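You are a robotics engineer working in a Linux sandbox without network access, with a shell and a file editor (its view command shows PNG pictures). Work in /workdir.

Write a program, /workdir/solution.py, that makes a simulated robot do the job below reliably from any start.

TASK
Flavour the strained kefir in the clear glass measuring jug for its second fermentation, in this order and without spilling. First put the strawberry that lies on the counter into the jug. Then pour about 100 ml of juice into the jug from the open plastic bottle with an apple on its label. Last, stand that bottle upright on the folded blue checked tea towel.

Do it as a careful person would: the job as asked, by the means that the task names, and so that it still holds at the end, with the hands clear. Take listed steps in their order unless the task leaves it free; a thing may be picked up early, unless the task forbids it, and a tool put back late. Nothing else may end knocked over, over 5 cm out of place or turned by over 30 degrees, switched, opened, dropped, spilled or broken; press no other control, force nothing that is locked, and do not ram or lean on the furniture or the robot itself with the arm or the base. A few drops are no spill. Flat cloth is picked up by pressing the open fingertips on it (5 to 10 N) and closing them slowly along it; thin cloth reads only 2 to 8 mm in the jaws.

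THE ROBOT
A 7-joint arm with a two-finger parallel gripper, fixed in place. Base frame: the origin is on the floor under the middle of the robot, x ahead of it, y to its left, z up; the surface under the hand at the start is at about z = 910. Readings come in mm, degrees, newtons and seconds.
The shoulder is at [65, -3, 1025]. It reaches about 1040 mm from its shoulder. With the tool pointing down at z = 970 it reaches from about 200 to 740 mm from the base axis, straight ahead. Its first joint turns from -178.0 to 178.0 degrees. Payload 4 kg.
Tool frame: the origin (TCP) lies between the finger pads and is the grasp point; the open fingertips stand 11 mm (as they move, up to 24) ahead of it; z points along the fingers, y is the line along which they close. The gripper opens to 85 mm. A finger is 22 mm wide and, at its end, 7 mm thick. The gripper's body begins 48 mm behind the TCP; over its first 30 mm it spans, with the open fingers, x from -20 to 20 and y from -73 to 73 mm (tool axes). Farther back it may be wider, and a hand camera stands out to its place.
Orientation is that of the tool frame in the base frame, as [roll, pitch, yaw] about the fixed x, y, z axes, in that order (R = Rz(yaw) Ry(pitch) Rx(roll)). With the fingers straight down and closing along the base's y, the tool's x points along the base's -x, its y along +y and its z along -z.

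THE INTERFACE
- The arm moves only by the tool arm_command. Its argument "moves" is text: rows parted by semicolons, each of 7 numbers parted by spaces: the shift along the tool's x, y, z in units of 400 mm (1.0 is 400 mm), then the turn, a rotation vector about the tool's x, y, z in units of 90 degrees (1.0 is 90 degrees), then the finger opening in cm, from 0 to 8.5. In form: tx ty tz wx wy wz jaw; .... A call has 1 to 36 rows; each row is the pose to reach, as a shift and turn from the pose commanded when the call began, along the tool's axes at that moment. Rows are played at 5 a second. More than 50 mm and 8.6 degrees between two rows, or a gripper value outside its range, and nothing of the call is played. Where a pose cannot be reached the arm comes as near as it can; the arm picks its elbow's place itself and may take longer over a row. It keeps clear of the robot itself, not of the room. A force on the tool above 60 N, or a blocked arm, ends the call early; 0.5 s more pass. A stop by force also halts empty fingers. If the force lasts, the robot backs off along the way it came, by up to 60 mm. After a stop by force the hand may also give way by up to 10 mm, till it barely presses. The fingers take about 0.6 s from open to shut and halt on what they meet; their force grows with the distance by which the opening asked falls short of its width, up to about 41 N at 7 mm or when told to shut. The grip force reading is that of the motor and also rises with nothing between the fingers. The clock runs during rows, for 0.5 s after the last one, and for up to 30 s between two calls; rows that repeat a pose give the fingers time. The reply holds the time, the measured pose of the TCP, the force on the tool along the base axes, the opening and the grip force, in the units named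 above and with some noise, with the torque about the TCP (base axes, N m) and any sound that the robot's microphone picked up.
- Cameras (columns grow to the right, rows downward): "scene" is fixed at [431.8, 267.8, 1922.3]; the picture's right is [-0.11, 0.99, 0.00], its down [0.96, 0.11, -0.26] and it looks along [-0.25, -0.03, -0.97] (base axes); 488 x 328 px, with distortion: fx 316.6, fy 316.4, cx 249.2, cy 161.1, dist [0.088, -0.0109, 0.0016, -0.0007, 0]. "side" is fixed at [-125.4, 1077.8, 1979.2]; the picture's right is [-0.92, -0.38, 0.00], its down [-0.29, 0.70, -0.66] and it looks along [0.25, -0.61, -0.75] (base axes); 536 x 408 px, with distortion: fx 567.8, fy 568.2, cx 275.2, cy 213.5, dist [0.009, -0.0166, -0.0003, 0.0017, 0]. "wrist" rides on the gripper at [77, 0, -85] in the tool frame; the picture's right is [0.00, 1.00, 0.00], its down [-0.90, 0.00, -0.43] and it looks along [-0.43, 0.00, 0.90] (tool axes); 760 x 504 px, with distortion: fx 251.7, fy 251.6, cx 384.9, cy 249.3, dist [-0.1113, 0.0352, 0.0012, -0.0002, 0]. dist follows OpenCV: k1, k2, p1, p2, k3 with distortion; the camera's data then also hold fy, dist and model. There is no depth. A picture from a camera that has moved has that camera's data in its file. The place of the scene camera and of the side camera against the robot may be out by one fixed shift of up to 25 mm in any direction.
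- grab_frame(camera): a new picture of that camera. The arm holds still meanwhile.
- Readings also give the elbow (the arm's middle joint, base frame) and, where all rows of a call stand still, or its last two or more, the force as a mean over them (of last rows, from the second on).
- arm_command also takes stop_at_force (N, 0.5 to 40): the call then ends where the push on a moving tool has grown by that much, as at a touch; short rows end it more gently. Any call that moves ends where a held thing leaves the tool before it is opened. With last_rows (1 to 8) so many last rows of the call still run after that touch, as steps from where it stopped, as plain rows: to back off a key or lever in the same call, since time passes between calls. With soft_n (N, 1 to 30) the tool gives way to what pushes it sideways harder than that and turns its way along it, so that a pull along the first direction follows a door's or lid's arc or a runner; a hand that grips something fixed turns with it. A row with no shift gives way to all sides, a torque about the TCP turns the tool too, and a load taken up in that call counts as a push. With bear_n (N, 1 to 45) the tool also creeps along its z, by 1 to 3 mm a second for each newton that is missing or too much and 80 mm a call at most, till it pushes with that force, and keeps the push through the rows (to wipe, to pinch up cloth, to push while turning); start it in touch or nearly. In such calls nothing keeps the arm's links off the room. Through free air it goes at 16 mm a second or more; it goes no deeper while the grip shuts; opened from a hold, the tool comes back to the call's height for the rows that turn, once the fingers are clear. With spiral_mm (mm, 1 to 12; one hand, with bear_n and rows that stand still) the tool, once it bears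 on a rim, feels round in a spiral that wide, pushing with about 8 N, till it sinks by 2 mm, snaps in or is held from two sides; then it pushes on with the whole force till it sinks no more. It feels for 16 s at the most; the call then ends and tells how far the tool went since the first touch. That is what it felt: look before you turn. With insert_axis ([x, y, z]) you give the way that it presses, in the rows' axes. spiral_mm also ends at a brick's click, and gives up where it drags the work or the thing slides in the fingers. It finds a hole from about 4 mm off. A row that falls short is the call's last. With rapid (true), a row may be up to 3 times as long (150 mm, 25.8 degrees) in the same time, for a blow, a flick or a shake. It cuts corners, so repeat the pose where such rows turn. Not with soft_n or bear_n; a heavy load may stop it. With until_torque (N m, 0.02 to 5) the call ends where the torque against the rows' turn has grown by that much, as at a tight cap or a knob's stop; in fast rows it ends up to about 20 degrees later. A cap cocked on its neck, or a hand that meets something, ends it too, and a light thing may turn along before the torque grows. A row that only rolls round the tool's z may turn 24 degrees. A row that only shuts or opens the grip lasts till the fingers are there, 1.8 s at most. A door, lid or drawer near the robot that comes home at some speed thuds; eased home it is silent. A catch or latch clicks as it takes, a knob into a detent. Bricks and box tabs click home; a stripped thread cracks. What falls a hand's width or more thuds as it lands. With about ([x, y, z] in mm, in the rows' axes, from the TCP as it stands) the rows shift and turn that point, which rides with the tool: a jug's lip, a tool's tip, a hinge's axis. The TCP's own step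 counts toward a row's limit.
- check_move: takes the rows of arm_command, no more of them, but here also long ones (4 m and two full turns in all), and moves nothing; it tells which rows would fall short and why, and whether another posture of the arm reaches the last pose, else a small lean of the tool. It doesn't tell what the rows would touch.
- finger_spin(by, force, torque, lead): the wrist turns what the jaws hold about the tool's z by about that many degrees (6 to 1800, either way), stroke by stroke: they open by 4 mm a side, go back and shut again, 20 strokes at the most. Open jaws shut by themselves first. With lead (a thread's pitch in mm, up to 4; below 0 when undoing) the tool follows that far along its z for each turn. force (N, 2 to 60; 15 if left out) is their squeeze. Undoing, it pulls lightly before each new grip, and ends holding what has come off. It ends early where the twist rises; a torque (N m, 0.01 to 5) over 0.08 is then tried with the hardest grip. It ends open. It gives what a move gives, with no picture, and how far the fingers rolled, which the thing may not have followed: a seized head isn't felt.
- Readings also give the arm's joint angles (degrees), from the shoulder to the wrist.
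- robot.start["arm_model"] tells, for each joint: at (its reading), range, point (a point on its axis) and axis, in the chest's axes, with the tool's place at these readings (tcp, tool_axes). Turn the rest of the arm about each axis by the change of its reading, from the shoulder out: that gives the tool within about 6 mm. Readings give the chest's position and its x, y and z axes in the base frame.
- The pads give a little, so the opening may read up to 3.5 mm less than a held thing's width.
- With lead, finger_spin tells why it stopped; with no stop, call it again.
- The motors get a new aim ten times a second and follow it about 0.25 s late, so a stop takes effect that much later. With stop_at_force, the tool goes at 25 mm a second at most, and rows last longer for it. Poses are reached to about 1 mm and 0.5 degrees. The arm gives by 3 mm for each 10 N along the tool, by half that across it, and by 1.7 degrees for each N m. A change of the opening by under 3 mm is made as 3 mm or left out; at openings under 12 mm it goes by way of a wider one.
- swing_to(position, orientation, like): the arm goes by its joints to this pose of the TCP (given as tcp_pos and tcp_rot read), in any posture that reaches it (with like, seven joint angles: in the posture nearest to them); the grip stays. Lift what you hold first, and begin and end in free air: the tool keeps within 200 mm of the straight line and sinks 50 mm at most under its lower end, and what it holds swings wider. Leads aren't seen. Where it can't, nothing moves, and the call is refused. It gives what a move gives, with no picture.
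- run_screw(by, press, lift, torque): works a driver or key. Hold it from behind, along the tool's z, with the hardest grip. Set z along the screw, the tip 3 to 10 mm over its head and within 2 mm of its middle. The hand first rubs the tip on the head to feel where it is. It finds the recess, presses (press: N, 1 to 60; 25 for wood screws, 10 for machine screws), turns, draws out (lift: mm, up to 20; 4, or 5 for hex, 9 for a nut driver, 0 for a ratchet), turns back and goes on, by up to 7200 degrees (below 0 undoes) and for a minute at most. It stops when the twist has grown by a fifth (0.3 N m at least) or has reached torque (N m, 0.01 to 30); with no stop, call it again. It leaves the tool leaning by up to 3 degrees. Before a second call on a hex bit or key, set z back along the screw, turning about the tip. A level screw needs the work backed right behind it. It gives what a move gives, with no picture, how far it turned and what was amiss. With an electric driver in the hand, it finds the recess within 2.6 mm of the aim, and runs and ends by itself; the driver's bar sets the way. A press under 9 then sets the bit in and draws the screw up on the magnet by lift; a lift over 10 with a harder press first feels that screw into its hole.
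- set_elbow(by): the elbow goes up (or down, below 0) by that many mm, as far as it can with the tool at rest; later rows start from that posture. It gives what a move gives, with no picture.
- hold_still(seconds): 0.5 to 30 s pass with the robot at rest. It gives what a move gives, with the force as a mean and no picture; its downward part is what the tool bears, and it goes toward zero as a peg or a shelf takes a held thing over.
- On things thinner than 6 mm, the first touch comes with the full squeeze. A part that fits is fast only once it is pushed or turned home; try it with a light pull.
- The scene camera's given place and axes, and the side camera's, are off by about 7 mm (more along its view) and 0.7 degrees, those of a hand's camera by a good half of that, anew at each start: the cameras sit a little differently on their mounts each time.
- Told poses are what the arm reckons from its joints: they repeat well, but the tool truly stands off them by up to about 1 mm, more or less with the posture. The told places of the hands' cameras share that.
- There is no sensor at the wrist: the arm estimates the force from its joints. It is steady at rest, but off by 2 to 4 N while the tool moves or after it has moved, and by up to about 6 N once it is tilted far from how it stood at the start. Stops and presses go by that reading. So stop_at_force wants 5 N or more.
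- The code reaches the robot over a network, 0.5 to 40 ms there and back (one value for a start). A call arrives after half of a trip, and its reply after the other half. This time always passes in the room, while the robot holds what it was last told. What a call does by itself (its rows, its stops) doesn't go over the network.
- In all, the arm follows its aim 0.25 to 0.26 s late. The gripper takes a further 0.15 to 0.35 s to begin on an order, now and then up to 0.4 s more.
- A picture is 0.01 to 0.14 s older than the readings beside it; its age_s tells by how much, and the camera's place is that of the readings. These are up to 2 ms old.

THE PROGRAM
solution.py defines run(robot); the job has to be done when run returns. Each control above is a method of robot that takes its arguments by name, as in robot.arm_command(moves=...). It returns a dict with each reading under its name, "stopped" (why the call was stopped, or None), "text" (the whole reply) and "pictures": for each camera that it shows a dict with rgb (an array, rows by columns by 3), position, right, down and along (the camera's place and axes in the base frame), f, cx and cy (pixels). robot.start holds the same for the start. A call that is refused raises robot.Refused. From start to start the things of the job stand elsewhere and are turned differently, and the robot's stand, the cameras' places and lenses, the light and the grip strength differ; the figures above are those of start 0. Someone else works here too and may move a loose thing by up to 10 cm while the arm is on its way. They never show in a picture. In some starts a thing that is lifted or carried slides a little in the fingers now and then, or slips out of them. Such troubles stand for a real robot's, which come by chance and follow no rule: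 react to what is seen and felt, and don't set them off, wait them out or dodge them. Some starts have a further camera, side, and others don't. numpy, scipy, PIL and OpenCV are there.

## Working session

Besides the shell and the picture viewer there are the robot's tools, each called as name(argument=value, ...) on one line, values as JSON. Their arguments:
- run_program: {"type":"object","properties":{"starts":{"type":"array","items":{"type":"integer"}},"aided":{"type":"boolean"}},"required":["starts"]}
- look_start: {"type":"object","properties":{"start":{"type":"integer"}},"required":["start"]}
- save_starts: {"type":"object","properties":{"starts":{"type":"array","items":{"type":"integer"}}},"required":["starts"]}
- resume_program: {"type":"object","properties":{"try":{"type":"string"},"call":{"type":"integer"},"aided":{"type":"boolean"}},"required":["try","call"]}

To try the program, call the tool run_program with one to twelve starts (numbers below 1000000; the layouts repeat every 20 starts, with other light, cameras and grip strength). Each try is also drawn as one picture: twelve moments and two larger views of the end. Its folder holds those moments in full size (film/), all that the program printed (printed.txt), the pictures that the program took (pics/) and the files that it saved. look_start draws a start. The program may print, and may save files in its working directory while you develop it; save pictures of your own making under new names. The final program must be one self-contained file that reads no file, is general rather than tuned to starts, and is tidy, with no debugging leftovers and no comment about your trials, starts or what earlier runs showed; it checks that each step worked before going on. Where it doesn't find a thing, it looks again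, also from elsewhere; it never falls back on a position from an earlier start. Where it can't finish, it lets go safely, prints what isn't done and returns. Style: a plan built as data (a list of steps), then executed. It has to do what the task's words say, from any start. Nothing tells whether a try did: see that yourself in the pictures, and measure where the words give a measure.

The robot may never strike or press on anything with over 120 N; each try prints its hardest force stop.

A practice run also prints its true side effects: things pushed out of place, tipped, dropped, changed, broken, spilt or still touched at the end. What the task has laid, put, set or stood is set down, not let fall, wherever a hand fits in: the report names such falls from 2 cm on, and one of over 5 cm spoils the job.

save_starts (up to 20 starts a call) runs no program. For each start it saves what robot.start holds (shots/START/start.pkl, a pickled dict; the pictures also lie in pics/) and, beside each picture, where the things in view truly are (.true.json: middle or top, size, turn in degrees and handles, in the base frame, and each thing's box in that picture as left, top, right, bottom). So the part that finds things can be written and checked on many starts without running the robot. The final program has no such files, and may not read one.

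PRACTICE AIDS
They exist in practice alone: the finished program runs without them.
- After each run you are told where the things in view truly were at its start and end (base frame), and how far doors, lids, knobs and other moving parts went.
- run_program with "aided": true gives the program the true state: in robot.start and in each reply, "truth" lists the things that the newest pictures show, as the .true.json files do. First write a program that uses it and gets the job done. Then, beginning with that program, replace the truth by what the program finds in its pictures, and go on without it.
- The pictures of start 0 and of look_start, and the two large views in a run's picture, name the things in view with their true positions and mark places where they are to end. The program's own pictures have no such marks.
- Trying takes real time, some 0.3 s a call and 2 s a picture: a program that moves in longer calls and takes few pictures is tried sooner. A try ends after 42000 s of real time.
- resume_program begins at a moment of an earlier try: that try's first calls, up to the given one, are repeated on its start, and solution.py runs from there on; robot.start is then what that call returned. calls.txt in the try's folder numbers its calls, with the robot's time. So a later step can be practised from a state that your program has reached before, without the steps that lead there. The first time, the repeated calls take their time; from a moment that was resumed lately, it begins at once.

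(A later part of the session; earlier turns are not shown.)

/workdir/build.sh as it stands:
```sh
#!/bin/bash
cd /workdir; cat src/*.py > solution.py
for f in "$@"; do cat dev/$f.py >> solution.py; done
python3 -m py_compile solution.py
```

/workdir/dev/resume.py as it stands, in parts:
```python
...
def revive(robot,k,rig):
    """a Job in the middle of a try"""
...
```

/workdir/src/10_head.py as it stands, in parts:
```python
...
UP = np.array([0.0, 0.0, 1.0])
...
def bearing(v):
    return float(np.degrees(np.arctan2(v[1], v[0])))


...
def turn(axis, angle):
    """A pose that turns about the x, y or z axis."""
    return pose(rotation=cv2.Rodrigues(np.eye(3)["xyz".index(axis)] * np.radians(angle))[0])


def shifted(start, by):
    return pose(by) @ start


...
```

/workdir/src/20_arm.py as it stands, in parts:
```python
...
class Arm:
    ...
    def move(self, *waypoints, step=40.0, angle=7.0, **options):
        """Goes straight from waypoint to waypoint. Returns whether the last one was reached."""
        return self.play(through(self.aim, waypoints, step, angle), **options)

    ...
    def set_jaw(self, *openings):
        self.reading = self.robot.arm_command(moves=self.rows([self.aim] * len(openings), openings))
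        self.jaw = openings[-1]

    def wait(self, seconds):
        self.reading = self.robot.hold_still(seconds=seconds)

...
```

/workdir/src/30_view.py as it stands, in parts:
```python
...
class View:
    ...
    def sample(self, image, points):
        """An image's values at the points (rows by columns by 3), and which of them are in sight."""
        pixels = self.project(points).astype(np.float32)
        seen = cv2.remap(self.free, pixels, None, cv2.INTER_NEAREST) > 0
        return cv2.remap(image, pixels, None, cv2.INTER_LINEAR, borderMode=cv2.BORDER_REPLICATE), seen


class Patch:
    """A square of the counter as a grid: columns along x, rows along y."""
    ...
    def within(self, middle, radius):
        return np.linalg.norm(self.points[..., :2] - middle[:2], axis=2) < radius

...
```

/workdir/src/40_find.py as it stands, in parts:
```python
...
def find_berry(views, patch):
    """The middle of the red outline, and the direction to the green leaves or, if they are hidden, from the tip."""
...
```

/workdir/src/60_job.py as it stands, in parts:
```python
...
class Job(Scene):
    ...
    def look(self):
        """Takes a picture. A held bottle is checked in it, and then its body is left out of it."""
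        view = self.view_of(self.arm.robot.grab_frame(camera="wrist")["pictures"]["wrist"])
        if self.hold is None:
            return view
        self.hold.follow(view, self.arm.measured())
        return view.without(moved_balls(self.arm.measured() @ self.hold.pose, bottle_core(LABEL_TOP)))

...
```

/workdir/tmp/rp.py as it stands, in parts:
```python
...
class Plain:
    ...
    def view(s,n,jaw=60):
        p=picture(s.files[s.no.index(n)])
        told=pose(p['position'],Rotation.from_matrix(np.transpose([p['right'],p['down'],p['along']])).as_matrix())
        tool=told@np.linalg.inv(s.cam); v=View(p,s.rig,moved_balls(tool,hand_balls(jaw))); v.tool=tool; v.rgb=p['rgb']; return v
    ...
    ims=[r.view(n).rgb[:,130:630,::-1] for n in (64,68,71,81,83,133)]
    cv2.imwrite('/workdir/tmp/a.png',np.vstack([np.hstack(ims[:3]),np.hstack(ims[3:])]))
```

```bash
cd /workdir; md5sum solution.py final_v3.py
cat runs/041_start254/calls.txt | sed -n 1,75p | paste - - - ; ls runs/041_start254/pics | grep png | tr '\n' ' '; cat runs/041_start254/printed.txt
```

```text
07a134d56dbdf0e50444bafde8f2731f  solution.py
07a134d56dbdf0e50444bafde8f2731f  final_v3.py
1 2.5 s swing_to	2 5.1 s swing_to	3 7.6 s swing_to
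4 10.1 s swing_to	5 10.1 s grab_frame	6 12.3 s swing_to
7 12.3 s grab_frame	8 14.6 s swing_to	9 14.6 s grab_frame
10 16.8 s swing_to	11 16.8 s grab_frame	12 22.8 s arm_command
13 25.7 s swing_to	14 25.7 s grab_frame	15 29.1 s swing_to
16 29.8 s arm_command	17 29.8 s grab_frame	18 31.4 s arm_command
19 31.4 s grab_frame	20 33.0 s arm_command	21 34.1 s arm_command
22 35.2 s arm_command	23 36.4 s arm_command	24 37.3 s arm_command
25 38.6 s arm_command	26 40.8 s swing_to	27 40.8 s grab_frame
28 44.1 s swing_to	29 44.8 s arm_command	30 44.8 s grab_frame
31 46.4 s arm_command	32 46.4 s grab_frame	33 48.0 s arm_command
34 49.1 s arm_command	35 50.2 s arm_command	36 51.2 s arm_command
37 52.3 s arm_command	38 53.4 s arm_command	39 55.6 s swing_to
40 55.6 s grab_frame	41 58.8 s swing_to	42 59.5 s arm_command
43 59.5 s grab_frame	44 61.1 s arm_command	45 61.1 s grab_frame
46 62.7 s arm_command	47 64.0 s arm_command	48 65.1 s arm_command
49 66.2 s arm_command	50 67.7 s arm_command	51 68.8 s arm_command
52 69.9 s arm_command	53 71.0 s arm_command	54 73.1 s arm_command
55 74.4 s arm_command	56 77.1 s swing_to	57 77.1 s grab_frame
58 80.3 s swing_to	59 81.0 s arm_command	60 81.0 s grab_frame
61 82.7 s arm_command	62 82.7 s grab_frame	63 84.2 s arm_command
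64 85.3 s arm_command	65 86.4 s arm_command	66 87.5 s arm_command
67 88.7 s arm_command	68 89.8 s arm_command	69 90.8 s arm_command
70 92.0 s arm_command	71 94.1 s arm_command	72 95.2 s arm_command
73 97.8 s swing_to	74 97.8 s grab_frame	75 101.2 s swing_to
000_scene.png 000_side.png 000_wrist.png 007_wrist.png 009_wrist.png 011_wrist.png 014_wrist.png 018_wrist.png 022_wrist.png 024_wrist.png 034_wrist.png 037_wrist.png 040_wrist.png 049_wrist.png 053_wrist.png 055_wrist.png 070_wrist.png 073_wrist.png 076_wrist.png 090_wrist.png 094_wrist.png 096_wrist.png 110_wrist.png 114_wrist.png 116_wrist.png 130_wrist.png 133_wrist.png 136_wrist.png 149_wrist.png 153_wrist.png 155_wrist.png Trying to pick up the strawberry: the strawberry has slipped out of the fingers.
Trying to pick up the strawberry: the strawberry has slipped out of the fingers.
Trying to pick up the strawberry: the fingers missed the strawberry.
Trying to pick up the strawberry: the fingers missed the strawberry.
Trying to pick up the strawberry: the fingers missed the strawberry.
Trying to pick up the strawberry: the fingers missed the strawberry.
Trying to pick up the strawberry: the fingers missed the strawberry.
Trying to pick up the strawberry: the fingers missed the strawberry.
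Not done: pick up the strawberry; put the strawberry into the jug; pick up the bottle; pour the juice; stand the bottle on the towel.
```

View /workdir/runs/041_start254/film.png

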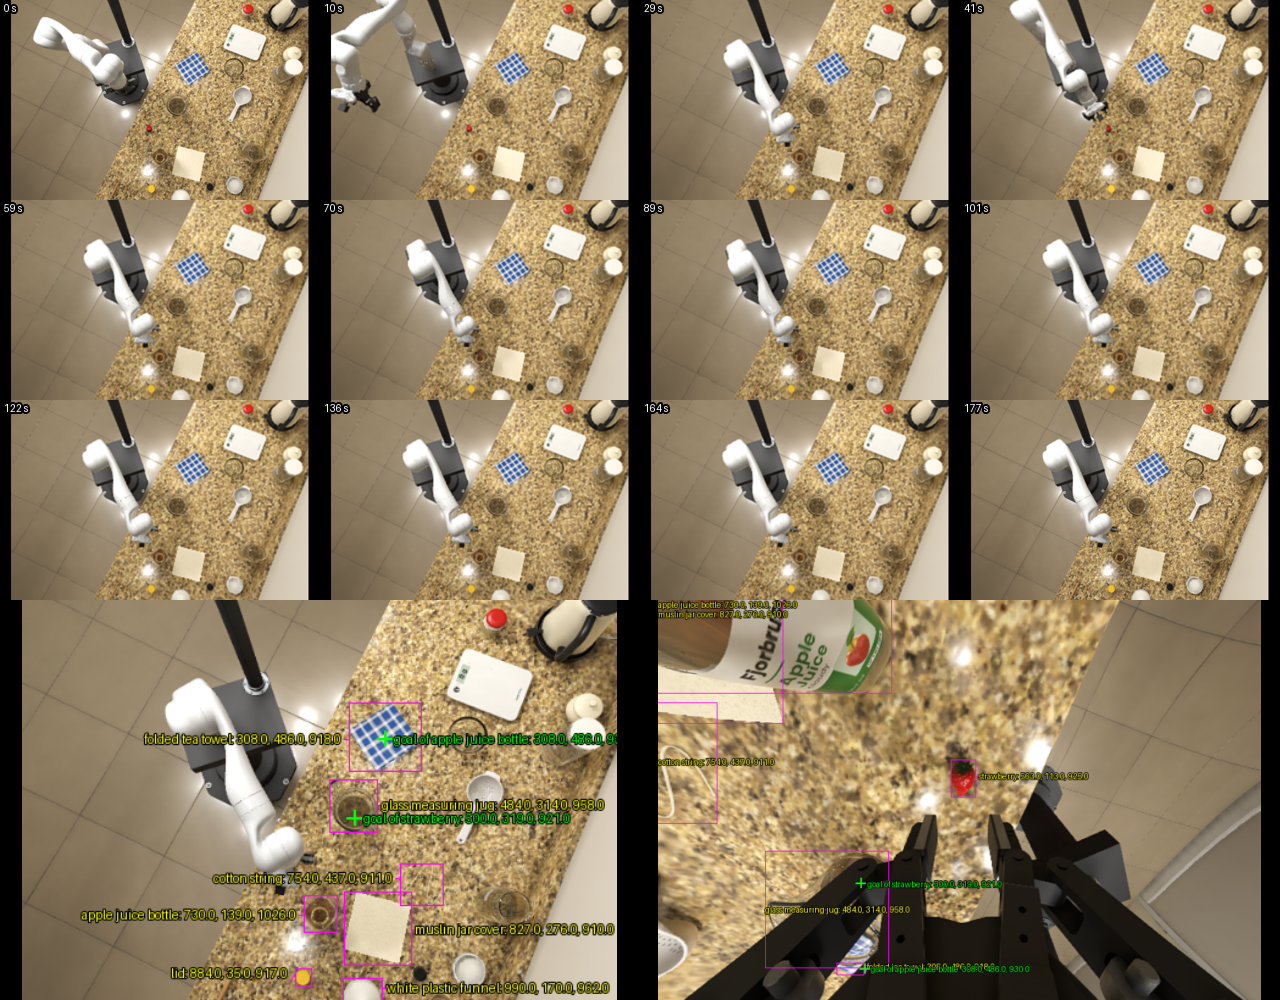

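```bash
cd /workdir; cat > tmp/w4.py <<'EOF'
import sys; sys.path.insert(0,'/workdir/tmp')
from rp import *
r=Plain('041_start254'); tiles=[]
print(r.rig.mount[:3,3],r.rig.counter,r.rig.hue)
for n in r.no[5:]:
    v=r.view(n,56); patch=Patch(np.array([565,120,910.]),200,1.5,910); patch.wanted=patch.within(np.array([565,120,910.]),130)
    f=find_berry([v],patch); print(n,v.tool[:3,3],'z',v.tool[:3,2].round(2).tolist(),'y az %.0f'%bearing(v.tool[:3,1]),f and (f.place,round(f.yaw)))
    if n in r.no[5:][2::3]:
        c=Patch(f.place,40,0.2,910); im=v.sample(np.ascontiguousarray(v.rgb[:,:,::-1]),c.points+15*UP)[0][::-1].copy(); cv2.putText(im,str(n),(5,22),0,.8,(255,255,255),2); tiles.append(im)
cv2.imwrite('/workdir/tmp/a.png',np.vstack([np.hstack(tiles[:4]),np.hstack(tiles[4:8])]))
EOF
python3 tmp/w4.py; echo; for d in runs/02[3-9]* runs/03[0-47]*; do grep -E "set_jaw/pick_berry" $d/printed.txt | sed -E 's/.* w ([0-9.]+) ([0-9.]+) q.*/\1:\2/' | tr '\n' ' ' | sed "s|^|${d#runs/} |"; grep -E "leave/pick_berry" $d/printed.txt | sed -E 's/.* w ([0-9.]+) ([0-9.]+) q.*/lift \1:\2/' | tr '\n' ' '; grep -E "arm_c.*approach/put_berry" $d/printed.txt | tail -1 | sed -E 's/.* w ([0-9.]+) ([0-9.]+) q.*/jug \1:\2/' | tr '\n' ' ';  grep -E "set_jaw/take_bottle" $d/printed.txt | tail -1| sed -E 's/.* w ([0-9.]+) ([0-9.]+) q.*/bottle \1:\2/' | tr '\n' ' '; echo; done
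```

```text
[ 1.9  6.4 -2.5] 909.8896469657036 [0.2 0.4]
18 [ 496.9  105.2 1069.6] z [0.44, 0.11, -0.89] y az -76 (array([567.9, 123.6, 910. ]), -11)
22 [ 568.2  122.6 1036.8] z [0.0, 0.0, -1.0] y az -105 (array([568.8, 123.6, 910. ]), -12)
24 [569.1 122.7 986.4] z [0.0, 0.0, -1.0] y az -105 (array([569.3, 123.7, 910. ]), -12)
34 [ 497.   105.1 1070.4] z [0.44, 0.11, -0.89] y az -76 (array([568. , 120.4, 910. ]), -15)
37 [ 568.6  118.9 1036.6] z [0.01, 0.0, -1.0] y az -104 (array([569.5, 120.2, 910. ]), -13)
40 [569.7 119.1 986.1] z [0.01, 0.0, -1.0] y az -104 (array([570.4, 120.2, 910. ]), -13)
49 [ 498.1  102.2 1070.6] z [0.44, 0.1, -0.89] y az -77 (array([570.2, 118.4, 910. ]), -21)
53 [ 571.   117.4 1036.9] z [0.0, -0.0, -1.0] y az -109 (array([571. , 118.3, 910. ]), -18)
55 [570.8 117.4 986.6] z [0.0, -0.0, -1.0] y az -109 (array([570.7, 118.4, 910. ]), -16)
70 [ 497.6  100.3 1070.1] z [0.44, 0.1, -0.89] y az -77 (array([568.8, 117.1, 910. ]), -21)
73 [ 569.6  115.7 1036.8] z [0.0, -0.0, -1.0] y az -109 (array([569.9, 116.6, 910. ]), -20)
76 [570.5 115.7 986.7] z [0.0, -0.0, -1.0] y az -109 (array([570.2, 116.5, 910. ]), -20)
90 [ 497.7   98.4 1070.5] z [0.45, 0.1, -0.89] y az -77 (array([568.1, 114.9, 910. ]), -20)
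94 [ 568.6  113.7 1037.1] z [0.0, -0.0, -1.0] y az -111 (array([569. , 114.8, 910. ]), -23)
96 [569.3 113.3 986.4] z [0.0, -0.0, -1.0] y az -111 (array([568.7, 114.6, 910. ]), -24)
110 [ 496.7   97.3 1070.7] z [0.44, 0.1, -0.89] y az -77 (array([567.1, 113.1, 910. ]), -25)
114 [ 567.4  111.6 1036.8] z [0.01, -0.0, -1.0] y az -115 (array([567.8, 113.2, 910. ]), -27)
116 [568.1 111.9 986.6] z [0.01, -0.0, -1.0] y az -115 (array([568. , 112.9, 910. ]), -25)
130 [ 495.6   95.  1070. ] z [0.44, 0.1, -0.89] y az -77 (array([566.1, 111.4, 910. ]), -26)
133 [ 566.5  110.5 1036.6] z [0.0, 0.0, -1.0] y az -116 (array([566.7, 111.5, 910. ]), -28)
136 [566.9 110.4 986.6] z [0.0, 0.0, -1.0] y az -116 (array([568.1, 111. , 910. ]), -28)
149 [ 495.3   94.1 1070.3] z [0.45, 0.1, -0.89] y az -78 (array([564.8, 110.4, 910. ]), -29)
153 [ 565.3  109.1 1036.4] z [-0.0, 0.0, -1.0] y az -119 (array([565.8, 110. , 910. ]), -29)
155 [565.7 108.9 986.4] z [-0.0, 0.0, -1.0] y az -119 (array([565.9, 109.9, 910. ]), -29)

023_start10 56.3:0.1 42.3:0.0 31.3:6.9 lift 31.3:6.9 jug 30.4:4.7 
023_start11 56.0:0.2 42.3:0.0 31.1:7.1 lift 31.1:7.0 jug 31.1:6.6 bottle 67.2:26.5 
023_start12 56.4:0.0 42.0:0.0 32.4:20.8 lift 32.4:14.5 jug 31.9:12.7 bottle 66.8:25.4 
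023_start3 56.1:0.1 56.1:0.1 41.9:0.0 31.3:10.0 lift 31.3:10.4 jug 30.7:8.9 bottle 65.1:32.7 
023_start4 56.4:0.0 42.1:0.2 31.2:9.1 lift 31.2:8.6 jug 31.2:9.0 bottle 67.1:30.2 
023_start5 55.9:0.0 42.1:0.1 31.3:7.7 lift 31.3:7.9 jug 31.3:7.1 bottle 66.4:30.2 
023_start6 56.1:0.1 42.2:0.1 31.6:6.8 lift 31.6:6.2 jug 31.6:6.8 bottle 68.0:22.5 
023_start7 56.1:0.0 41.9:0.0 31.4:7.6 lift 31.4:7.3 jug 31.4:7.3 bottle 66.3:28.6 


026_start10 56.3:0.1 42.0:0.0 31.6:7.7 lift 31.6:7.7 jug 31.6:6.7 bottle 66.7:24.7 
026_start12 56.4:0.0 42.0:0.0 31.2:10.1 lift 31.2:9.4 jug 31.2:9.5 bottle 66.5:26.1 
026_start13 56.4:0.0 42.4:0.1 31.6:7.2 lift 31.2:6.7 jug 31.2:6.4 bottle 85.2:0.0 
026_start14 55.9:0.0 42.0:0.0 31.3:9.4 lift 31.3:8.7 jug 31.3:9.2 bottle 66.8:30.5 
026_start15 56.4:0.0 42.0:0.1 30.8:7.2 lift 30.8:7.1 jug 30.8:7.4 bottle 67.6:22.1 
026_start17 56.4:0.1 42.4:0.0 31.2:6.4 lift 31.2:6.2 jug 31.2:6.6 bottle 67.6:23.2 
026_start18 56.0:0.1 42.0:0.0 32.0:6.1 lift 32.0:6.5 jug 32.0:6.1 bottle 67.6:22.9 
026_start19 56.0:0.0 42.0:0.0 31.5:9.9 lift 30.1:5.7 jug 29.7:4.7 bottle 66.1:34.0 
026_start28 56.0:0.1 42.0:0.1 31.1:7.3 lift 31.1:7.5 jug 31.1:7.4 bottle 85.0:0.0 
026_start29 55.9:0.0 42.0:0.0 31.6:9.1 lift 31.6:9.3 jug 31.6:9.2 bottle 66.8:27.4 
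027_start13 56.4:0.0 42.4:0.0 31.6:7.3 lift 31.6:7.2 jug 31.2:6.8 bottle 66.8:27.0 
027_start20 56.1:0.1 42.0:0.1 30.9:7.2 lift 30.9:7.9 jug 30.9:7.3 bottle 65.9:32.2 
027_start21 56.3:0.0 41.9:0.0 31.7:6.2 lift 31.7:6.5 jug 31.7:6.6 bottle 68.8:16.1 
027_start28 56.0:0.1 42.0:0.0 31.1:7.5 lift 31.1:7.1 jug 31.1:7.1 bottle 65.5:32.2 
027_start36 56.1:0.1 42.0:0.0 31.5:5.9 lift 31.5:6.2 jug 31.5:6.2 bottle 84.9:0.0 
027_start47 56.4:0.1 42.4:0.0 31.2:7.8 lift 31.2:8.4 jug 30.8:6.7 bottle 66.8:24.8 
027_start58 56.4:0.0 42.4:0.0 31.7:8.7 lift 31.7:9.2 jug 31.2:8.8 bottle 66.3:33.9 
027_start65 56.6:0.0 42.5:0.1 30.8:7.9 lift 30.8:8.5 jug 30.8:8.1 bottle 66.7:28.3 
028_start13 56.4:0.0 42.0:0.0 31.2:7.4 lift 31.2:7.0 jug 30.8:5.9 bottle 66.4:26.7 
028_start31 56.4:0.2 41.9:0.1 31.7:7.2 lift 31.7:6.9 jug 31.4:7.0 bottle 68.0:26.5 
028_start33 56.1:0.1 42.0:0.1 31.2:6.8 lift 31.2:6.7 jug 31.2:7.2 bottle 68.4:21.0 
028_start36 56.1:0.1 42.0:0.0 31.5:5.8 lift 31.5:6.1 jug 31.5:6.2 bottle 68.1:18.5 
028_start37 56.4:0.2 42.4:0.1 31.2:7.9 lift 31.2:7.5 jug 31.2:7.6 bottle 66.4:37.8 
028_start56 56.4:0.0 42.4:0.1 31.2:8.3 lift 31.2:8.2 jug 31.2:8.0 bottle 66.3:27.6 
029_start22 56.0:0.1 56.0:0.1 42.0:0.0 31.2:5.6 56.5:0.0 42.5:0.1 31.2:5.1 lift 28.5:0.0 lift 31.2:4.6 jug 31.2:5.1 bottle 85.2:0.4 
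029_start24 55.9:0.2 55.9:0.1 42.0:0.0 31.3:6.4 56.4:0.1 lift 28.4:0.1 
029_start26 56.1:0.1 56.1:0.1 42.5:0.0 30.7:6.7 56.1:0.0 41.9:0.0 30.7:7.0 lift 27.9:0.0 lift 30.7:6.6 jug 30.7:7.2 bottle 66.7:33.5 
029_start27 56.4:0.1 56.4:0.1 42.0:0.0 30.7:8.4 55.9:0.0 42.0:0.0 30.0:4.6 lift 28.8:0.0 lift 30.0:4.2 jug 30.0:5.1 bottle 67.7:30.9 
030_start22 56.0:0.1 56.5:0.0 42.0:0.1 31.2:6.2 lift 31.2:6.1 jug 31.2:5.9 bottle 68.5:19.9 
030_start35 56.4:0.1 56.4:0.0 42.4:0.0 30.8:10.4 lift 30.8:10.3 jug 30.8:9.9 bottle 68.0:22.8 
030_start41 56.3:0.0 56.0:0.0 41.9:0.1 31.1:8.6 lift 31.1:8.4 jug 31.1:8.1 bottle 66.8:26.3 
030_start76 56.6:0.0 56.6:0.1 42.1:0.1 31.6:6.6 lift 31.6:6.7 jug 31.6:6.7 bottle 67.5:22.5 
031_start100 56.0:0.0 42.0:0.1 31.2:6.3 lift 31.2:6.5 jug 31.2:6.1 bottle 68.0:25.5 
031_start101 56.0:0.1 42.0:0.1 31.2:7.4 lift 31.2:7.0 jug 31.2:7.4 bottle 66.8:31.7 
031_start102 55.9:0.1 42.2:0.1 31.5:6.5 lift 31.5:6.0 jug 31.5:5.9 bottle 67.6:21.6 
031_start103 56.2:0.1 42.1:0.0 31.6:8.0 lift 31.2:7.0 jug 31.2:6.7 bottle 68.2:20.4 
031_start104 56.0:0.0 42.0:0.0 31.1:9.6 lift 31.1:9.7 jug 31.1:9.4 bottle 68.0:27.1 
031_start105 56.1:0.0 41.9:0.1 31.4:5.3 lift 31.4:6.2 jug 31.4:5.9 bottle 68.3:20.9 
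031_start106 56.0:0.1 42.0:0.2 31.2:7.5 lift 31.2:7.6 jug 31.2:7.0 bottle 67.2:25.6 
031_start107 56.0:0.1 42.0:0.0 31.2:8.2 lift 31.2:7.9 jug 31.2:7.1 bottle 66.4:34.6 
031_start108 56.4:0.2 42.2:0.0 31.3:8.2 lift 31.3:8.6 jug 31.3:8.6 bottle 66.3:27.6 
031_start109 56.1:0.0 42.0:0.0 32.8:13.7 lift 32.8:13.7 jug 32.8:14.0 bottle 67.1:30.0 
032_start102 55.9:0.1 42.2:0.1 31.5:5.6 lift 31.5:6.3 jug 31.5:6.0 bottle 68.0:18.7 
032_start109 56.1:0.0 42.0:0.0 32.8:12.8 lift 32.8:13.0 jug 32.3:11.9 bottle 67.1:29.2 
032_start21 56.3:0.0 41.9:0.1 31.7:6.9 lift 31.7:5.9 jug 31.7:6.8 bottle 68.8:17.5 
033_start102 55.9:0.0 42.2:0.0 31.5:6.3 lift 31.5:5.7 jug 30.8:5.1 bottle 68.0:18.5 
033_start104 56.0:0.1 42.0:0.0 31.1:9.4 lift 31.1:9.0 jug 31.1:9.0 bottle 67.2:32.0 
033_start109 56.1:0.0 42.0:0.0 32.8:13.0 lift 32.8:12.9 jug 31.9:10.5 bottle 67.1:29.3 
034_start104 56.0:0.1 42.0:0.2 31.1:9.5 lift 31.1:9.7 jug 31.1:9.6 bottle 67.2:32.7 
034_start108 56.4:0.1 42.5:0.0 31.3:8.8 lift 31.3:8.0 jug 30.9:7.8 bottle 66.3:28.3 
034_start11 56.0:0.2 42.0:0.0 31.1:6.7 lift 31.1:6.9 jug 31.1:6.6 bottle 67.2:26.0 
034_start28 56.0:0.1 42.0:0.0 31.1:7.2 lift 31.1:7.0 jug 30.8:6.4 bottle 66.1:32.5 
037_start211 56.4:0.1 42.4:0.0 30.8:6.1 lift 30.8:6.2 jug 30.8:7.3 bottle 66.4:26.6 
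037_start216 56.1:0.1 41.9:0.1 31.4:7.1 lift 31.4:7.4 jug 31.4:6.5 bottle 67.3:31.7 
```

View /workdir/tmp/a.png

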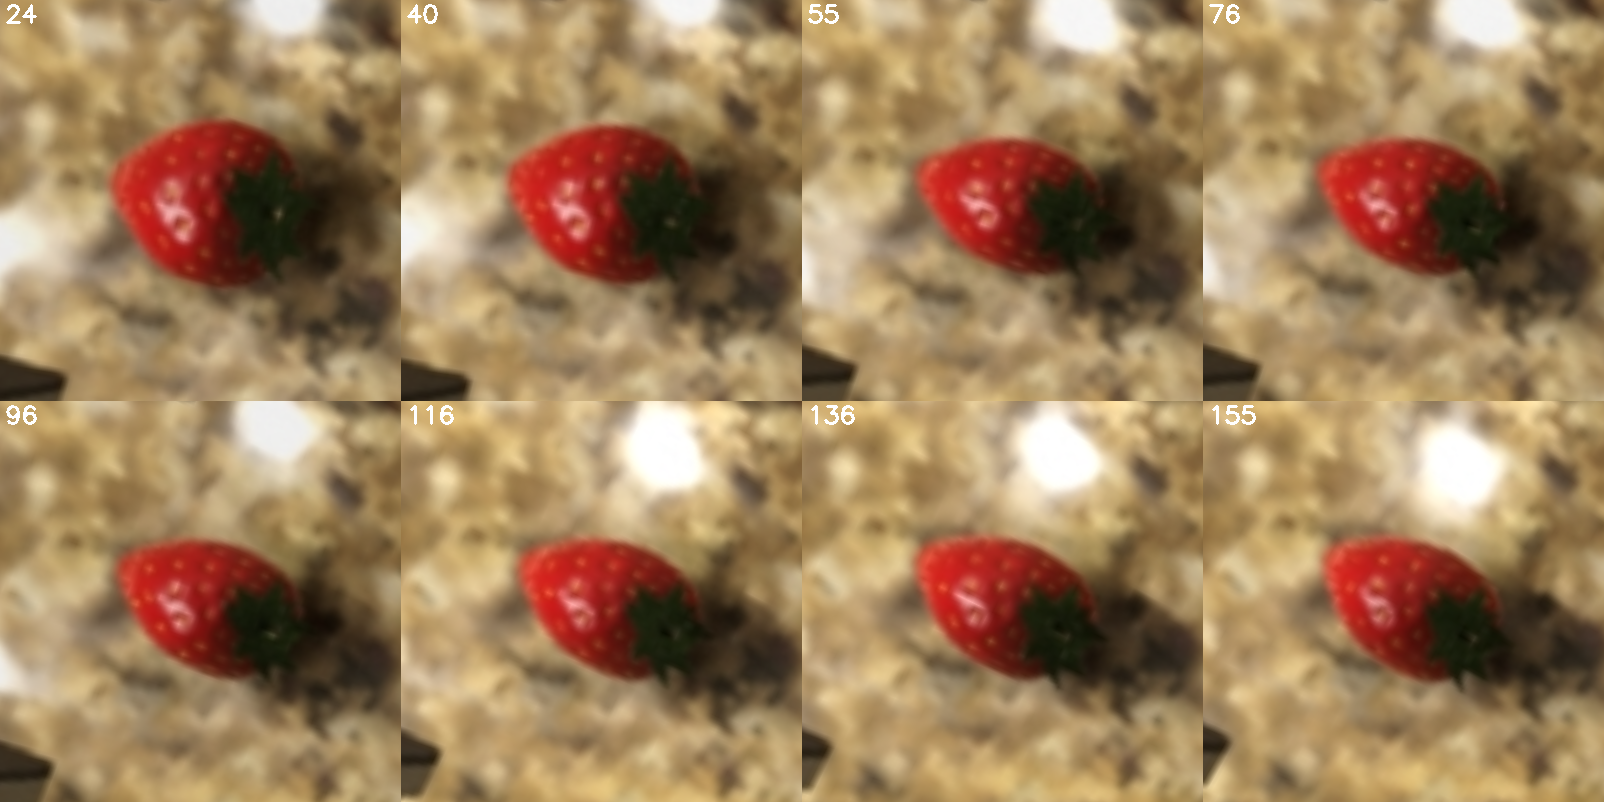

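```bash
cd /workdir
cat > dev/e6.py <<'EOF'
def _run(robot):
    job=revive(robot,14,([1.9,6.4,-2.5],[0,0,0],[.2,.4])); arm=job.arm; arm.jaw=56.; base=arm.aim
    for k in range(2):
        print('== original',k)
        arm.set_jaw(42); arm.set_jaw(28.3)
        arm.move(shifted(base,50*UP),shifted(base,100*UP),step=15); arm.wait(0.5); job.look()
        if arm.reading['grip_force']>.7:
            arm.wait(3); arm.move(base,step=15)
        arm.set_jaw(56); arm.move(base,step=15)
EOF
./build.sh spy resume e6; for d in runs/00[2-9]* runs/01[0-4]* runs/02[45]*; do echo "$d: $(grep -E ' w (2[0-9]|3[0-9])\.[0-9] ' $d/printed.txt | sed -E 's/.* w ([0-9.]+) ([0-9.]+).*/\1:\2/' | head -14 | tr '\n' ' ')"; done; cat dev/e4.py
```

```text
runs/002_start1: 
runs/003_start9: 
runs/004_start9: 
runs/005_start9: 
runs/006_start9: 
runs/007_start7: 
runs/008_start0: 
runs/008_start16: 
runs/008_start8: 
runs/009_start8: 
runs/010_start0: 39.3:0.1 37.2:0.2 36.0:0.0 34.5:0.0 33.3:1.3 32.4:2.7 32.4:2.7 32.4:2.7 32.4:2.2 32.4:2.1 32.4:2.8 32.4:2.7 38.7:0.0 38.7:0.0 
runs/010_start16: 39.3:0.1 37.3:0.1 36.3:0.0 36.3:0.1 33.7:0.6 32.3:0.0 31.4:0.0 30.0:2.8 30.0:2.9 30.0:3.0 30.0:2.6 30.0:2.8 35.3:0.0 35.3:0.0 
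runs/010_start8: 39.1:0.1 37.2:0.1 36.1:0.1 34.6:0.1 33.4:0.1 31.9:3.8 31.9:3.2 31.9:3.4 31.9:3.0 31.9:2.5 38.4:0.2 38.4:0.1 38.4:0.1 
runs/011_start1: 39.2:0.0 37.1:0.0 36.5:0.0 34.4:0.1 32.8:1.2 32.3:1.3 31.2:3.4 31.7:3.9 31.2:3.5 31.2:3.4 31.2:2.8 31.2:3.0 36.8:0.1 36.8:0.0 
runs/011_start9: 
runs/012_start1: 
runs/013_start1: 
runs/014_start1: 39.2:0.0 37.1:0.0 36.5:0.0 34.4:0.2 33.3:0.2 32.3:1.0 31.7:3.7 31.7:4.4 31.7:4.1 31.7:3.4 31.7:4.2 31.7:3.7 36.8:0.1 36.8:0.0 
runs/014_start16: 39.3:0.1 38.0:0.0 35.3:0.1 35.3:0.1 32.7:1.3 32.7:1.9 32.0:4.7 32.0:4.2 32.0:4.4 32.0:4.3 32.0:4.0 32.0:4.3 37.3:0.0 37.3:0.1 
runs/014_start8: 39.1:0.1 37.2:0.0 36.5:0.1 34.6:0.2 33.1:0.3 32.3:2.3 32.3:2.5 31.9:2.2 31.9:2.6 31.9:1.3 31.9:2.1 38.8:0.0 38.8:0.0 
runs/014_start9: 39.3:0.2 37.2:0.0 36.0:0.2 35.1:0.8 33.9:2.5 32.7:0.0 38.7:0.1 37.5:0.1 35.7:0.1 33.3:0.4 32.4:2.1 31.2:5.2 31.2:5.7 39.3:0.0 
runs/024_start3: 30.1:11.3 30.1:11.7 30.1:11.3 30.1:11.9 
runs/025_start3: 28.8:13.0 28.8:12.2 28.8:11.9 28.8:11.5 
def _run(robot):
    job=revive(robot,3,([0,0,0],[0,0,0],[.161,.362])); arm=job.arm
    arm.set_jaw(42); arm.set_jaw(25.8); print('ASK',arm.reading['gripper_width'],arm.reading['grip_force'])
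    for i in range(3): arm.wait(3)
    arm.set_jaw(42)
```

resume_program(try="041_start254", call=20, aided=true)

```text
start 254: the program ran to its end; ended at 52 s after 16 calls; force stops 0; side effects: none; picture: runs/042_start254/film.png
truly, at the start (base frame, mm): strawberry middle [567.0, 127.0, 925.0], turned -13.0 degrees; glass measuring jug middle [484.0, 314.0, 958.0], turned -163.0 degrees; apple juice bottle middle [730.0, 139.0, 1026.0], turned -68.0 degrees; folded tea towel middle [308.0, 486.0, 918.0], turned 14.0 degrees
truly, at the end (base frame, mm): strawberry middle [569.0, 124.0, 925.0], turned -16.0 degrees; glass measuring jug middle [484.0, 314.0, 958.0], turned -163.0 degrees; apple juice bottle middle [730.0, 139.0, 1026.0], turned -68.0 degrees; folded tea towel middle [308.0, 486.0, 918.0], turned 14.0 degrees; muslin jar cover middle [827.0, 276.0, 910.0], its own corners [[717.0, 252.0, 910.0], [851.0, 165.0, 910.0], [938.0, 299.0, 910.0], [804.0, 386.0, 910.0]], 100% lying open; lid middle [884.0, 35.0, 917.0], turned -45.0 degrees; cotton string middle [754.0, 437.0, 911.0]; white plastic funnel middle [990.0, 170.0, 962.0], turned -45.0 degrees; right middle cupboard door middle [586.0, 21.0, 515.0], turned to 0.0 degrees (shut 0.0, open 108.0)
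truly, parts that move: right middle cupboard door turns from 0 (shut) to 108 (open) degrees: 0 at the start, 0 to 0 on the way, 0 at the end
```

```bash
cd /workdir; cp final_v3.py solution.py; grep -v '^ *$' runs/042_start254/printed.txt | sed -E 's/ q \[[^]]*\]//; s/\/_run_code[a-z_\/]*//' | cut -c1-220; grep -B2 -A14 -E ' w 39\.3 ' runs/014_start9/printed.txt | sed -E 's/ q \[[^]]*\]//' | cut -c1-200 | head -40
```

```text
== original 0
1 arm_c set_jaw/_run t 34.1 [568.7, 123.5, 937.3] F [1.24, -0.29, 0.11] w 42.1 0.1
2 arm_c set_jaw/_run t 35.2 [568.8, 123.5, 937.7] F [1.33, -0.39, 1.19] w 29.7 12.0
   TRUTH strawberry [566.0, 125.0, 925.0] -> [569.0, 125.0, 925.0] -15.0 0
3 arm_c _run t 36.4 [569.4, 123.5, 977.6] F [1.1, 0.3, 0.0] w 28.3 0.6 stopped in row 4: the held thing left the tool; the commanded pose is now the measured one
4 hold_ wait/_run t 37.4 [569.6, 123.4, 977.5] F [1.08, 0.03, 0.07] w 28.3 0.1
5 PIC 0 _run _run_code _run_module_as_main
6 arm_c set_jaw/_run t 38.5 [569.6, 123.4, 977.4] F [1.05, 0.05, 0.07] w 56.4 0.0
7 arm_c _run t 39.6 [568.1, 123.2, 936.0] F [0.0, -1.0, 0.0] w 56.4 0.1
== original 1
8 arm_c set_jaw/_run t 40.7 [568.1, 123.2, 936.2] F [-0.14, -0.98, -0.4] w 42.3 0.0
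9 arm_c set_jaw/_run t 41.9 [568.1, 123.2, 936.3] F [-0.14, -0.96, -0.28] w 29.7 4.8
   TRUTH strawberry [568.0, 124.0, 925.0] -> [569.0, 124.0, 1025.0] -16.0 1
10 arm_c _run t 44.0 [568.5, 123.2, 1036.4] F [0.2, 0.3, -0.3] w 29.7 5.4
11 hold_ wait/_run t 45.0 [568.6, 123.2, 1036.0] F [0.07, 0.03, -0.16] w 29.7 5.1
12 PIC 1 _run _run_code _run_module_as_main
13 hold_ wait/_run t 48.5 [568.6, 123.2, 1036.1] F [0.06, 0.03, -0.15] w 29.7 4.6
   TRUTH strawberry [569.0, 124.0, 1024.0] -> [569.0, 124.0, 925.0] -16.0 0
14 arm_c _run t 50.4 [568.9, 123.7, 936.3] F [2.0, 0.0, 0.4] w 29.7 4.7
15 arm_c set_jaw/_run t 51.5 [568.9, 123.7, 936.3] F [1.7, -0.26, -0.22] w 55.9 0.2
16 arm_c _run t 52.2 [568.9, 123.7, 936.3] F [1.6, -0.28, -0.37] w 55.9 0.2
CPU 0.20254691200000002
   SEE strawberry [713.5, 132.8, 910.0] -137 err [-2.5, -1.2] 4
20 arm_c approach/pick_berry/_run_code t 32.9 [712.5, 126.0, 934.3] F [-1.0, 1.4, 1.3] w 56.1 0.0
21 arm_c set_jaw/pick_berry/_run_code t 34.2 [712.6, 125.8, 934.8] F [-0.67, 1.39, 1.51] w 39.3 0.2
22 arm_c set_jaw/pick_berry/_run_code t 36.0 [712.5, 125.6, 935.0] F [0.28, 0.79, 1.22] w 37.2 0.0
23 arm_c set_jaw/pick_berry/_run_code t 37.6 [712.7, 125.0, 935.2] F [0.26, 0.69, 1.88] w 36.0 0.2
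24 arm_c set_jaw/pick_berry/_run_code t 39.4 [713.1, 125.2, 935.3] F [-0.29, 2.17, 2.41] w 35.1 0.8
25 arm_c set_jaw/pick_berry/_run_code t 40.8 [713.2, 125.0, 935.4] F [0.53, 2.27, 2.07] w 33.9 2.5
26 arm_c leave/pick_berry/_run_code t 41.9 [711.2, 105.2, 962.5] F [0.4, 3.1, -0.2] w 32.7 0.0 stopped in row 3: the held thing left the tool; the commanded pose is now the measured one
Trying to pick up the strawberry: the strawberry has slipped out of the fingers.
27 arm_c set_jaw/recover/_run_code t 43.0 [711.2, 105.2, 962.6] F [0.47, 3.13, -0.16] w 40.8 0.1
28 arm_c set_jaw/pick_berry/_run_code t 44.1 [711.2, 105.2, 962.6] F [0.47, 3.14, -0.15] w 56.1 0.1
29 swing travel/locate/pick_berry t 46.2 [672.3, 40.4, 1070.6] F [1.2, 1.4, 0.8] w 56.1 0.0
30 PIC 7 locate pick_berry _run_code
   SEE bottle [645.9, 198.2, 910.0] -41 err [-0.1, 9.2] -90
   SEE jug [532.5, 311.7, 910.0] None err [2.0, -6.1] None
   SEE strawberry [712.5, 131.5, 910.0] -127 err [-2.5, -2.5] 2
31 swing travel/approach/pick_berry t 48.4 [701.5, 96.8, 1025.2] F [-0.2, 3.2, 1.3] w 56.1 0.1
--
Trying to pick up the strawberry: the strawberry has slipped out of the fingers.
   TRUTH strawberry [708.0, 106.0, 1014.0] -> [691.0, 39.0, 920.0] 70.0 121
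44 arm_c set_jaw/recover/_run_code t 64.3 [701.9, 96.7, 1025.2] F [0.29, 2.71, -0.22] w 39.3 0.0
45 arm_c set_jaw/pick_berry/_run_code t 65.4 [701.9, 96.7, 1025.2] F [0.29, 2.72, -0.19] w 56.4 0.1
46 swing travel/locate/pick_berry t 68.3 [639.3, 54.9, 1070.5] F [0.1, 1.2, -0.1] w 56.4 0.1
47 PIC 10 locate pick_berry _run_code
   SEE bottle [643.7, 199.8, 910.0] -41 err [-2.3, 10.8] -90
   SEE jug [532.7, 312.6, 910.0] None err [2.1, -5.2] None
   SEE strawberry [690.7, 38.8, 910.0] 75 err [0.7, 0.8] 2
48 swing travel/approach/pick_berry t 71.2 [681.7, 41.3, 1035.7] F [0.9, 0.3, -1.0] w 56.4 0.0
49 arm_c approach/pick_berry/_run_code t 71.9 [682.8, 41.0, 1036.0] F [0.4, 0.2, -1.8] w 56.4 0.1
50 PIC 11 approach pick_berry _run_code
   SEE strawberry [691.3, 39.8, 910.0] 81 err [1.3, 1.8] 8
51 arm_c approach/pick_berry/_run_code t 73.5 [682.4, 42.3, 986.9] F [0.1, 0.7, 0.2] w 56.4 0.1
52 PIC 12 approach pick_berry _run_code
   SEE strawberry [691.7, 40.4, 910.0] 81 err [1.7, 2.4] 8
53 arm_c approach/pick_berry/_run_code t 75.0 [690.2, 40.6, 937.4] F [0.8, 1.4, 0.4] w 56.4 0.0
54 arm_c set_jaw/pick_berry/_run_code t 76.3 [690.2, 40.6, 937.0] F [0.89, 1.25, 0.4] w 39.3 0.1
55 arm_c set_jaw/pick_berry/_run_code t 77.3 [690.2, 40.6, 937.0] F [0.92, 1.26, 0.41] w 39.3 0.1
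56 arm_c set_jaw/pick_berry/_run_code t 78.7 [690.2, 40.6, 937.0] F [0.92, 1.26, 0.4] w 36.3 0.1
57 arm_c set_jaw/pick_berry/_run_code t 79.6 [690.2, 40.6, 937.0] F [0.93, 1.26, 0.4] w 36.3 0.0
58 arm_c set_jaw/pick_berry/_run_code t 81.0 [690.2, 40.6, 937.0] F [0.92, 1.27, 0.42] w 33.3 0.1
```

```bash
cd /workdir; cat > dev/e7.py <<'EOF'
def _run(robot):
    job=revive(robot,14,([1.9,6.4,-2.5],[0,0,0],[.2,.4])); arm=job.arm; arm.jaw=56.; base=arm.aim
    for k in range(4):
        print('== gentle',k)
        for w in np.arange(32,24,-1.):
            arm.set_jaw(w+5); arm.set_jaw(w)
            if arm.reading['grip_force']>3.2: break
        arm.wait(1.)
        arm.move(shifted(base,50*UP),shifted(base,100*UP),step=15); arm.wait(0.5)
        if arm.reading['grip_force']>.7:
            top=arm.aim
            arm.move(shifted(top,[-60,80,60])@turn('x',15),top); arm.wait(1); job.look(); arm.move(base,step=15)
        arm.set_jaw(42); arm.move(base,step=15)
    arm.set_jaw(56); arm.move(shifted(base,50*UP)); job.look()
EOF
./build.sh spy resume e7
```

```text
(no output)
```

resume_program(try="041_start254", call=20, aided=true)

```text
start 254: the program ran to its end; ended at 127 s after 77 calls; force stops 0; side effects: strawberry broken; picture: runs/043_start254/film.png
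truly, at the start (base frame, mm): strawberry middle [567.0, 127.0, 925.0], turned -13.0 degrees; glass measuring jug middle [484.0, 314.0, 958.0], turned -163.0 degrees; apple juice bottle middle [730.0, 139.0, 1026.0], turned -68.0 degrees; folded tea towel middle [308.0, 486.0, 918.0], turned 14.0 degrees
truly, at the end (base frame, mm): strawberry middle [568.0, 124.0, 925.0], turned -22.0 degrees; glass measuring jug middle [484.0, 314.0, 958.0], turned -163.0 degrees; apple juice bottle middle [730.0, 139.0, 1026.0], turned -68.0 degrees; folded tea towel middle [308.0, 486.0, 918.0], turned 14.0 degrees; muslin jar cover middle [827.0, 276.0, 910.0], its own corners [[717.0, 252.0, 910.0], [851.0, 165.0, 910.0], [938.0, 299.0, 910.0], [804.0, 386.0, 910.0]], 100% lying open; lid middle [884.0, 35.0, 917.0], turned -45.0 degrees; cotton string middle [754.0, 437.0, 911.0]; white plastic funnel middle [990.0, 170.0, 962.0], turned -45.0 degrees
truly, parts that move: right middle cupboard door turns from 0 (shut) to 108 (open) degrees: 0 at the start, 0 to 0 on the way, 0 at the end
```

```bash
cd /workdir; cp final_v3.py solution.py; grep -v '^ *$' runs/043_start254/printed.txt | sed -E 's/ q \[[^]]*\]//; s/\/_run_code[a-z_\/]*//; s/F \[[^]]*\] //' | cut -c1-180
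```

```text
== gentle 0
1 arm_c set_jaw/_run t 34.1 [568.7, 123.5, 937.3] w 37.3 0.2
2 arm_c set_jaw/_run t 35.4 [568.8, 123.5, 937.5] w 32.0 3.6
3 hold_ wait/_run t 36.9 [568.8, 123.5, 937.5] w 32.0 4.0
   TRUTH strawberry [566.0, 125.0, 925.0] -> [566.0, 126.0, 1024.0] -19.0 3
4 arm_c _run t 39.0 [569.2, 123.8, 1037.2] w 31.5 3.2
5 hold_ wait/_run t 40.0 [569.3, 123.8, 1036.8] w 31.5 4.0
6 arm_c _run t 41.7 [569.6, 123.9, 1037.2] w 31.5 3.6
7 hold_ wait/_run t 43.2 [569.3, 123.8, 1037.0] w 31.5 3.8
8 PIC 0 _run _run_code _run_module_as_main
   TRUTH strawberry [567.0, 126.0, 1024.0] -> [567.0, 125.0, 925.0] -19.0 1
9 arm_c _run t 45.2 [569.4, 123.5, 937.4] w 31.5 3.5
10 arm_c set_jaw/_run t 46.3 [569.3, 123.6, 937.3] w 42.1 0.1
11 arm_c _run t 47.0 [569.3, 123.6, 937.3] w 42.1 0.1
== gentle 1
12 arm_c set_jaw/_run t 47.9 [569.3, 123.6, 937.4] w 37.3 0.1
13 arm_c set_jaw/_run t 49.7 [569.4, 123.8, 936.8] w 31.5 0.2 stopped in row 1: the held thing left the tool; the commanded pose is now the measured one
14 arm_c set_jaw/_run t 50.6 [569.4, 123.8, 936.8] w 36.3 0.0
15 arm_c set_jaw/_run t 51.5 [569.4, 123.8, 936.8] w 31.5 0.0
16 arm_c set_jaw/_run t 52.7 [569.5, 123.8, 936.8] w 35.6 0.0
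17 arm_c set_jaw/_run t 53.6 [569.5, 123.8, 936.8] w 30.4 0.0
18 arm_c set_jaw/_run t 54.8 [569.5, 123.8, 936.8] w 34.5 0.0
19 arm_c set_jaw/_run t 55.7 [569.5, 123.8, 936.8] w 28.8 0.6
20 arm_c set_jaw/_run t 56.6 [569.5, 123.8, 936.8] w 32.9 0.1
21 arm_c set_jaw/_run t 57.7 [569.5, 123.8, 936.9] w 28.3 1.4
22 arm_c set_jaw/_run t 58.9 [569.5, 123.8, 936.9] w 32.0 0.0
23 arm_c set_jaw/_run t 60.9 [569.5, 123.7, 936.1] w 27.1 0.0 stopped in row 1: the held thing left the tool; the commanded pose is now the measured one
24 arm_c set_jaw/_run t 62.1 [569.6, 123.7, 936.1] w 31.3 0.0
25 arm_c set_jaw/_run t 63.6 [569.6, 123.7, 936.1] w 26.5 0.0
26 arm_c set_jaw/_run t 64.8 [569.6, 123.7, 936.1] w 30.4 0.0
27 arm_c set_jaw/_run t 65.9 [569.6, 123.7, 936.1] w 25.3 0.2
28 hold_ wait/_run t 67.4 [569.6, 123.7, 936.1] w 25.3 0.1
29 arm_c _run t 69.5 [569.1, 124.0, 1036.3] w 25.3 0.1
30 hold_ wait/_run t 70.5 [569.0, 123.9, 1035.9] w 25.3 0.2
31 arm_c set_jaw/_run t 71.6 [569.0, 123.9, 1035.8] w 42.3 0.0
32 arm_c _run t 73.5 [569.3, 123.4, 936.2] w 42.3 0.1
== gentle 2
33 arm_c set_jaw/_run t 74.6 [569.2, 123.3, 936.2] w 37.3 0.0
34 arm_c set_jaw/_run t 75.7 [569.2, 123.3, 936.2] w 32.4 0.0
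35 arm_c set_jaw/_run t 77.0 [569.2, 123.3, 936.2] w 36.3 0.1
36 arm_c set_jaw/_run t 77.9 [569.2, 123.3, 936.2] w 31.3 0.0
37 arm_c set_jaw/_run t 79.1 [569.2, 123.3, 936.2] w 35.2 0.0
38 arm_c set_jaw/_run t 80.2 [569.2, 123.3, 936.2] w 30.4 0.0
39 arm_c set_jaw/_run t 81.4 [569.3, 123.3, 936.2] w 34.5 0.1
40 arm_c set_jaw/_run t 82.3 [569.2, 123.3, 936.2] w 29.2 0.1
41 arm_c set_jaw/_run t 83.5 [569.2, 123.3, 936.2] w 33.1 0.1
42 arm_c set_jaw/_run t 84.4 [569.2, 123.3, 936.2] w 28.3 0.0
43 arm_c set_jaw/_run t 85.6 [569.2, 123.3, 936.2] w 32.4 0.1
44 arm_c set_jaw/_run t 86.7 [569.2, 123.3, 936.2] w 27.1 0.0
45 arm_c set_jaw/_run t 87.9 [569.2, 123.3, 936.2] w 31.3 0.0
46 arm_c set_jaw/_run t 88.8 [569.2, 123.3, 936.2] w 26.5 0.2
47 arm_c set_jaw/_run t 90.0 [569.2, 123.3, 936.2] w 30.4 0.0
48 arm_c set_jaw/_run t 91.1 [569.2, 123.3, 936.2] w 25.3 0.0
49 hold_ wait/_run t 92.6 [569.2, 123.3, 936.2] w 25.3 0.0
50 arm_c _run t 94.7 [569.7, 123.9, 1036.6] w 25.3 0.1
51 hold_ wait/_run t 95.7 [569.5, 123.9, 1036.1] w 25.3 0.1
52 arm_c set_jaw/_run t 96.8 [569.3, 123.8, 1036.0] w 42.3 0.1
53 arm_c _run t 98.7 [569.8, 123.7, 935.2] w 42.3 0.0
== gentle 3
54 arm_c set_jaw/_run t 99.8 [569.6, 123.7, 936.4] w 37.3 0.2
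55 arm_c set_jaw/_run t 100.9 [569.6, 123.7, 936.4] w 32.4 0.0
56 arm_c set_jaw/_run t 102.1 [569.6, 123.7, 936.4] w 36.3 0.1
57 arm_c set_jaw/_run t 103.2 [569.6, 123.7, 936.4] w 31.3 0.1
58 arm_c set_jaw/_run t 104.4 [569.6, 123.7, 936.4] w 35.2 0.0
59 arm_c set_jaw/_run t 105.5 [569.6, 123.7, 936.4] w 30.4 0.0
60 arm_c set_jaw/_run t 106.8 [569.6, 123.7, 936.4] w 34.5 0.0
61 arm_c set_jaw/_run t 107.9 [569.6, 123.7, 936.4] w 29.2 0.1
62 arm_c set_jaw/_run t 109.1 [569.6, 123.7, 936.4] w 33.1 0.0
63 arm_c set_jaw/_run t 110.2 [569.6, 123.7, 936.4] w 28.3 0.0
64 arm_c set_jaw/_run t 111.4 [569.6, 123.7, 936.4] w 32.4 0.1
65 arm_c set_jaw/_run t 112.5 [569.6, 123.7, 936.4] w 27.1 0.0
66 arm_c set_jaw/_run t 113.7 [569.6, 123.7, 936.4] w 31.3 0.0
67 arm_c set_jaw/_run t 114.6 [569.6, 123.7, 936.4] w 26.5 0.1
68 arm_c set_jaw/_run t 115.8 [569.6, 123.7, 936.4] w 30.4 0.1
69 arm_c set_jaw/_run t 116.9 [569.6, 123.7, 936.4] w 25.3 0.3
70 hold_ wait/_run t 118.4 [569.6, 123.7, 936.4] w 25.3 0.2
71 arm_c _run t 120.5 [570.0, 123.7, 1036.9] w 25.3 0.1
72 hold_ wait/_run t 121.5 [569.4, 123.5, 1036.3] w 25.3 0.1
73 arm_c set_jaw/_run t 122.6 [569.4, 123.5, 1036.3] w 42.3 0.1
74 arm_c _run t 124.5 [569.8, 123.9, 936.4] w 42.3 0.0
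75 arm_c set_jaw/_run t 125.7 [569.8, 123.9, 936.3] w 56.4 0.0
76 arm_c _run t 126.6 [569.1, 123.8, 986.6] w 56.4 0.1
77 PIC 1 _run _run_code _run_module_as_main
CPU 0.4510434849999999
```

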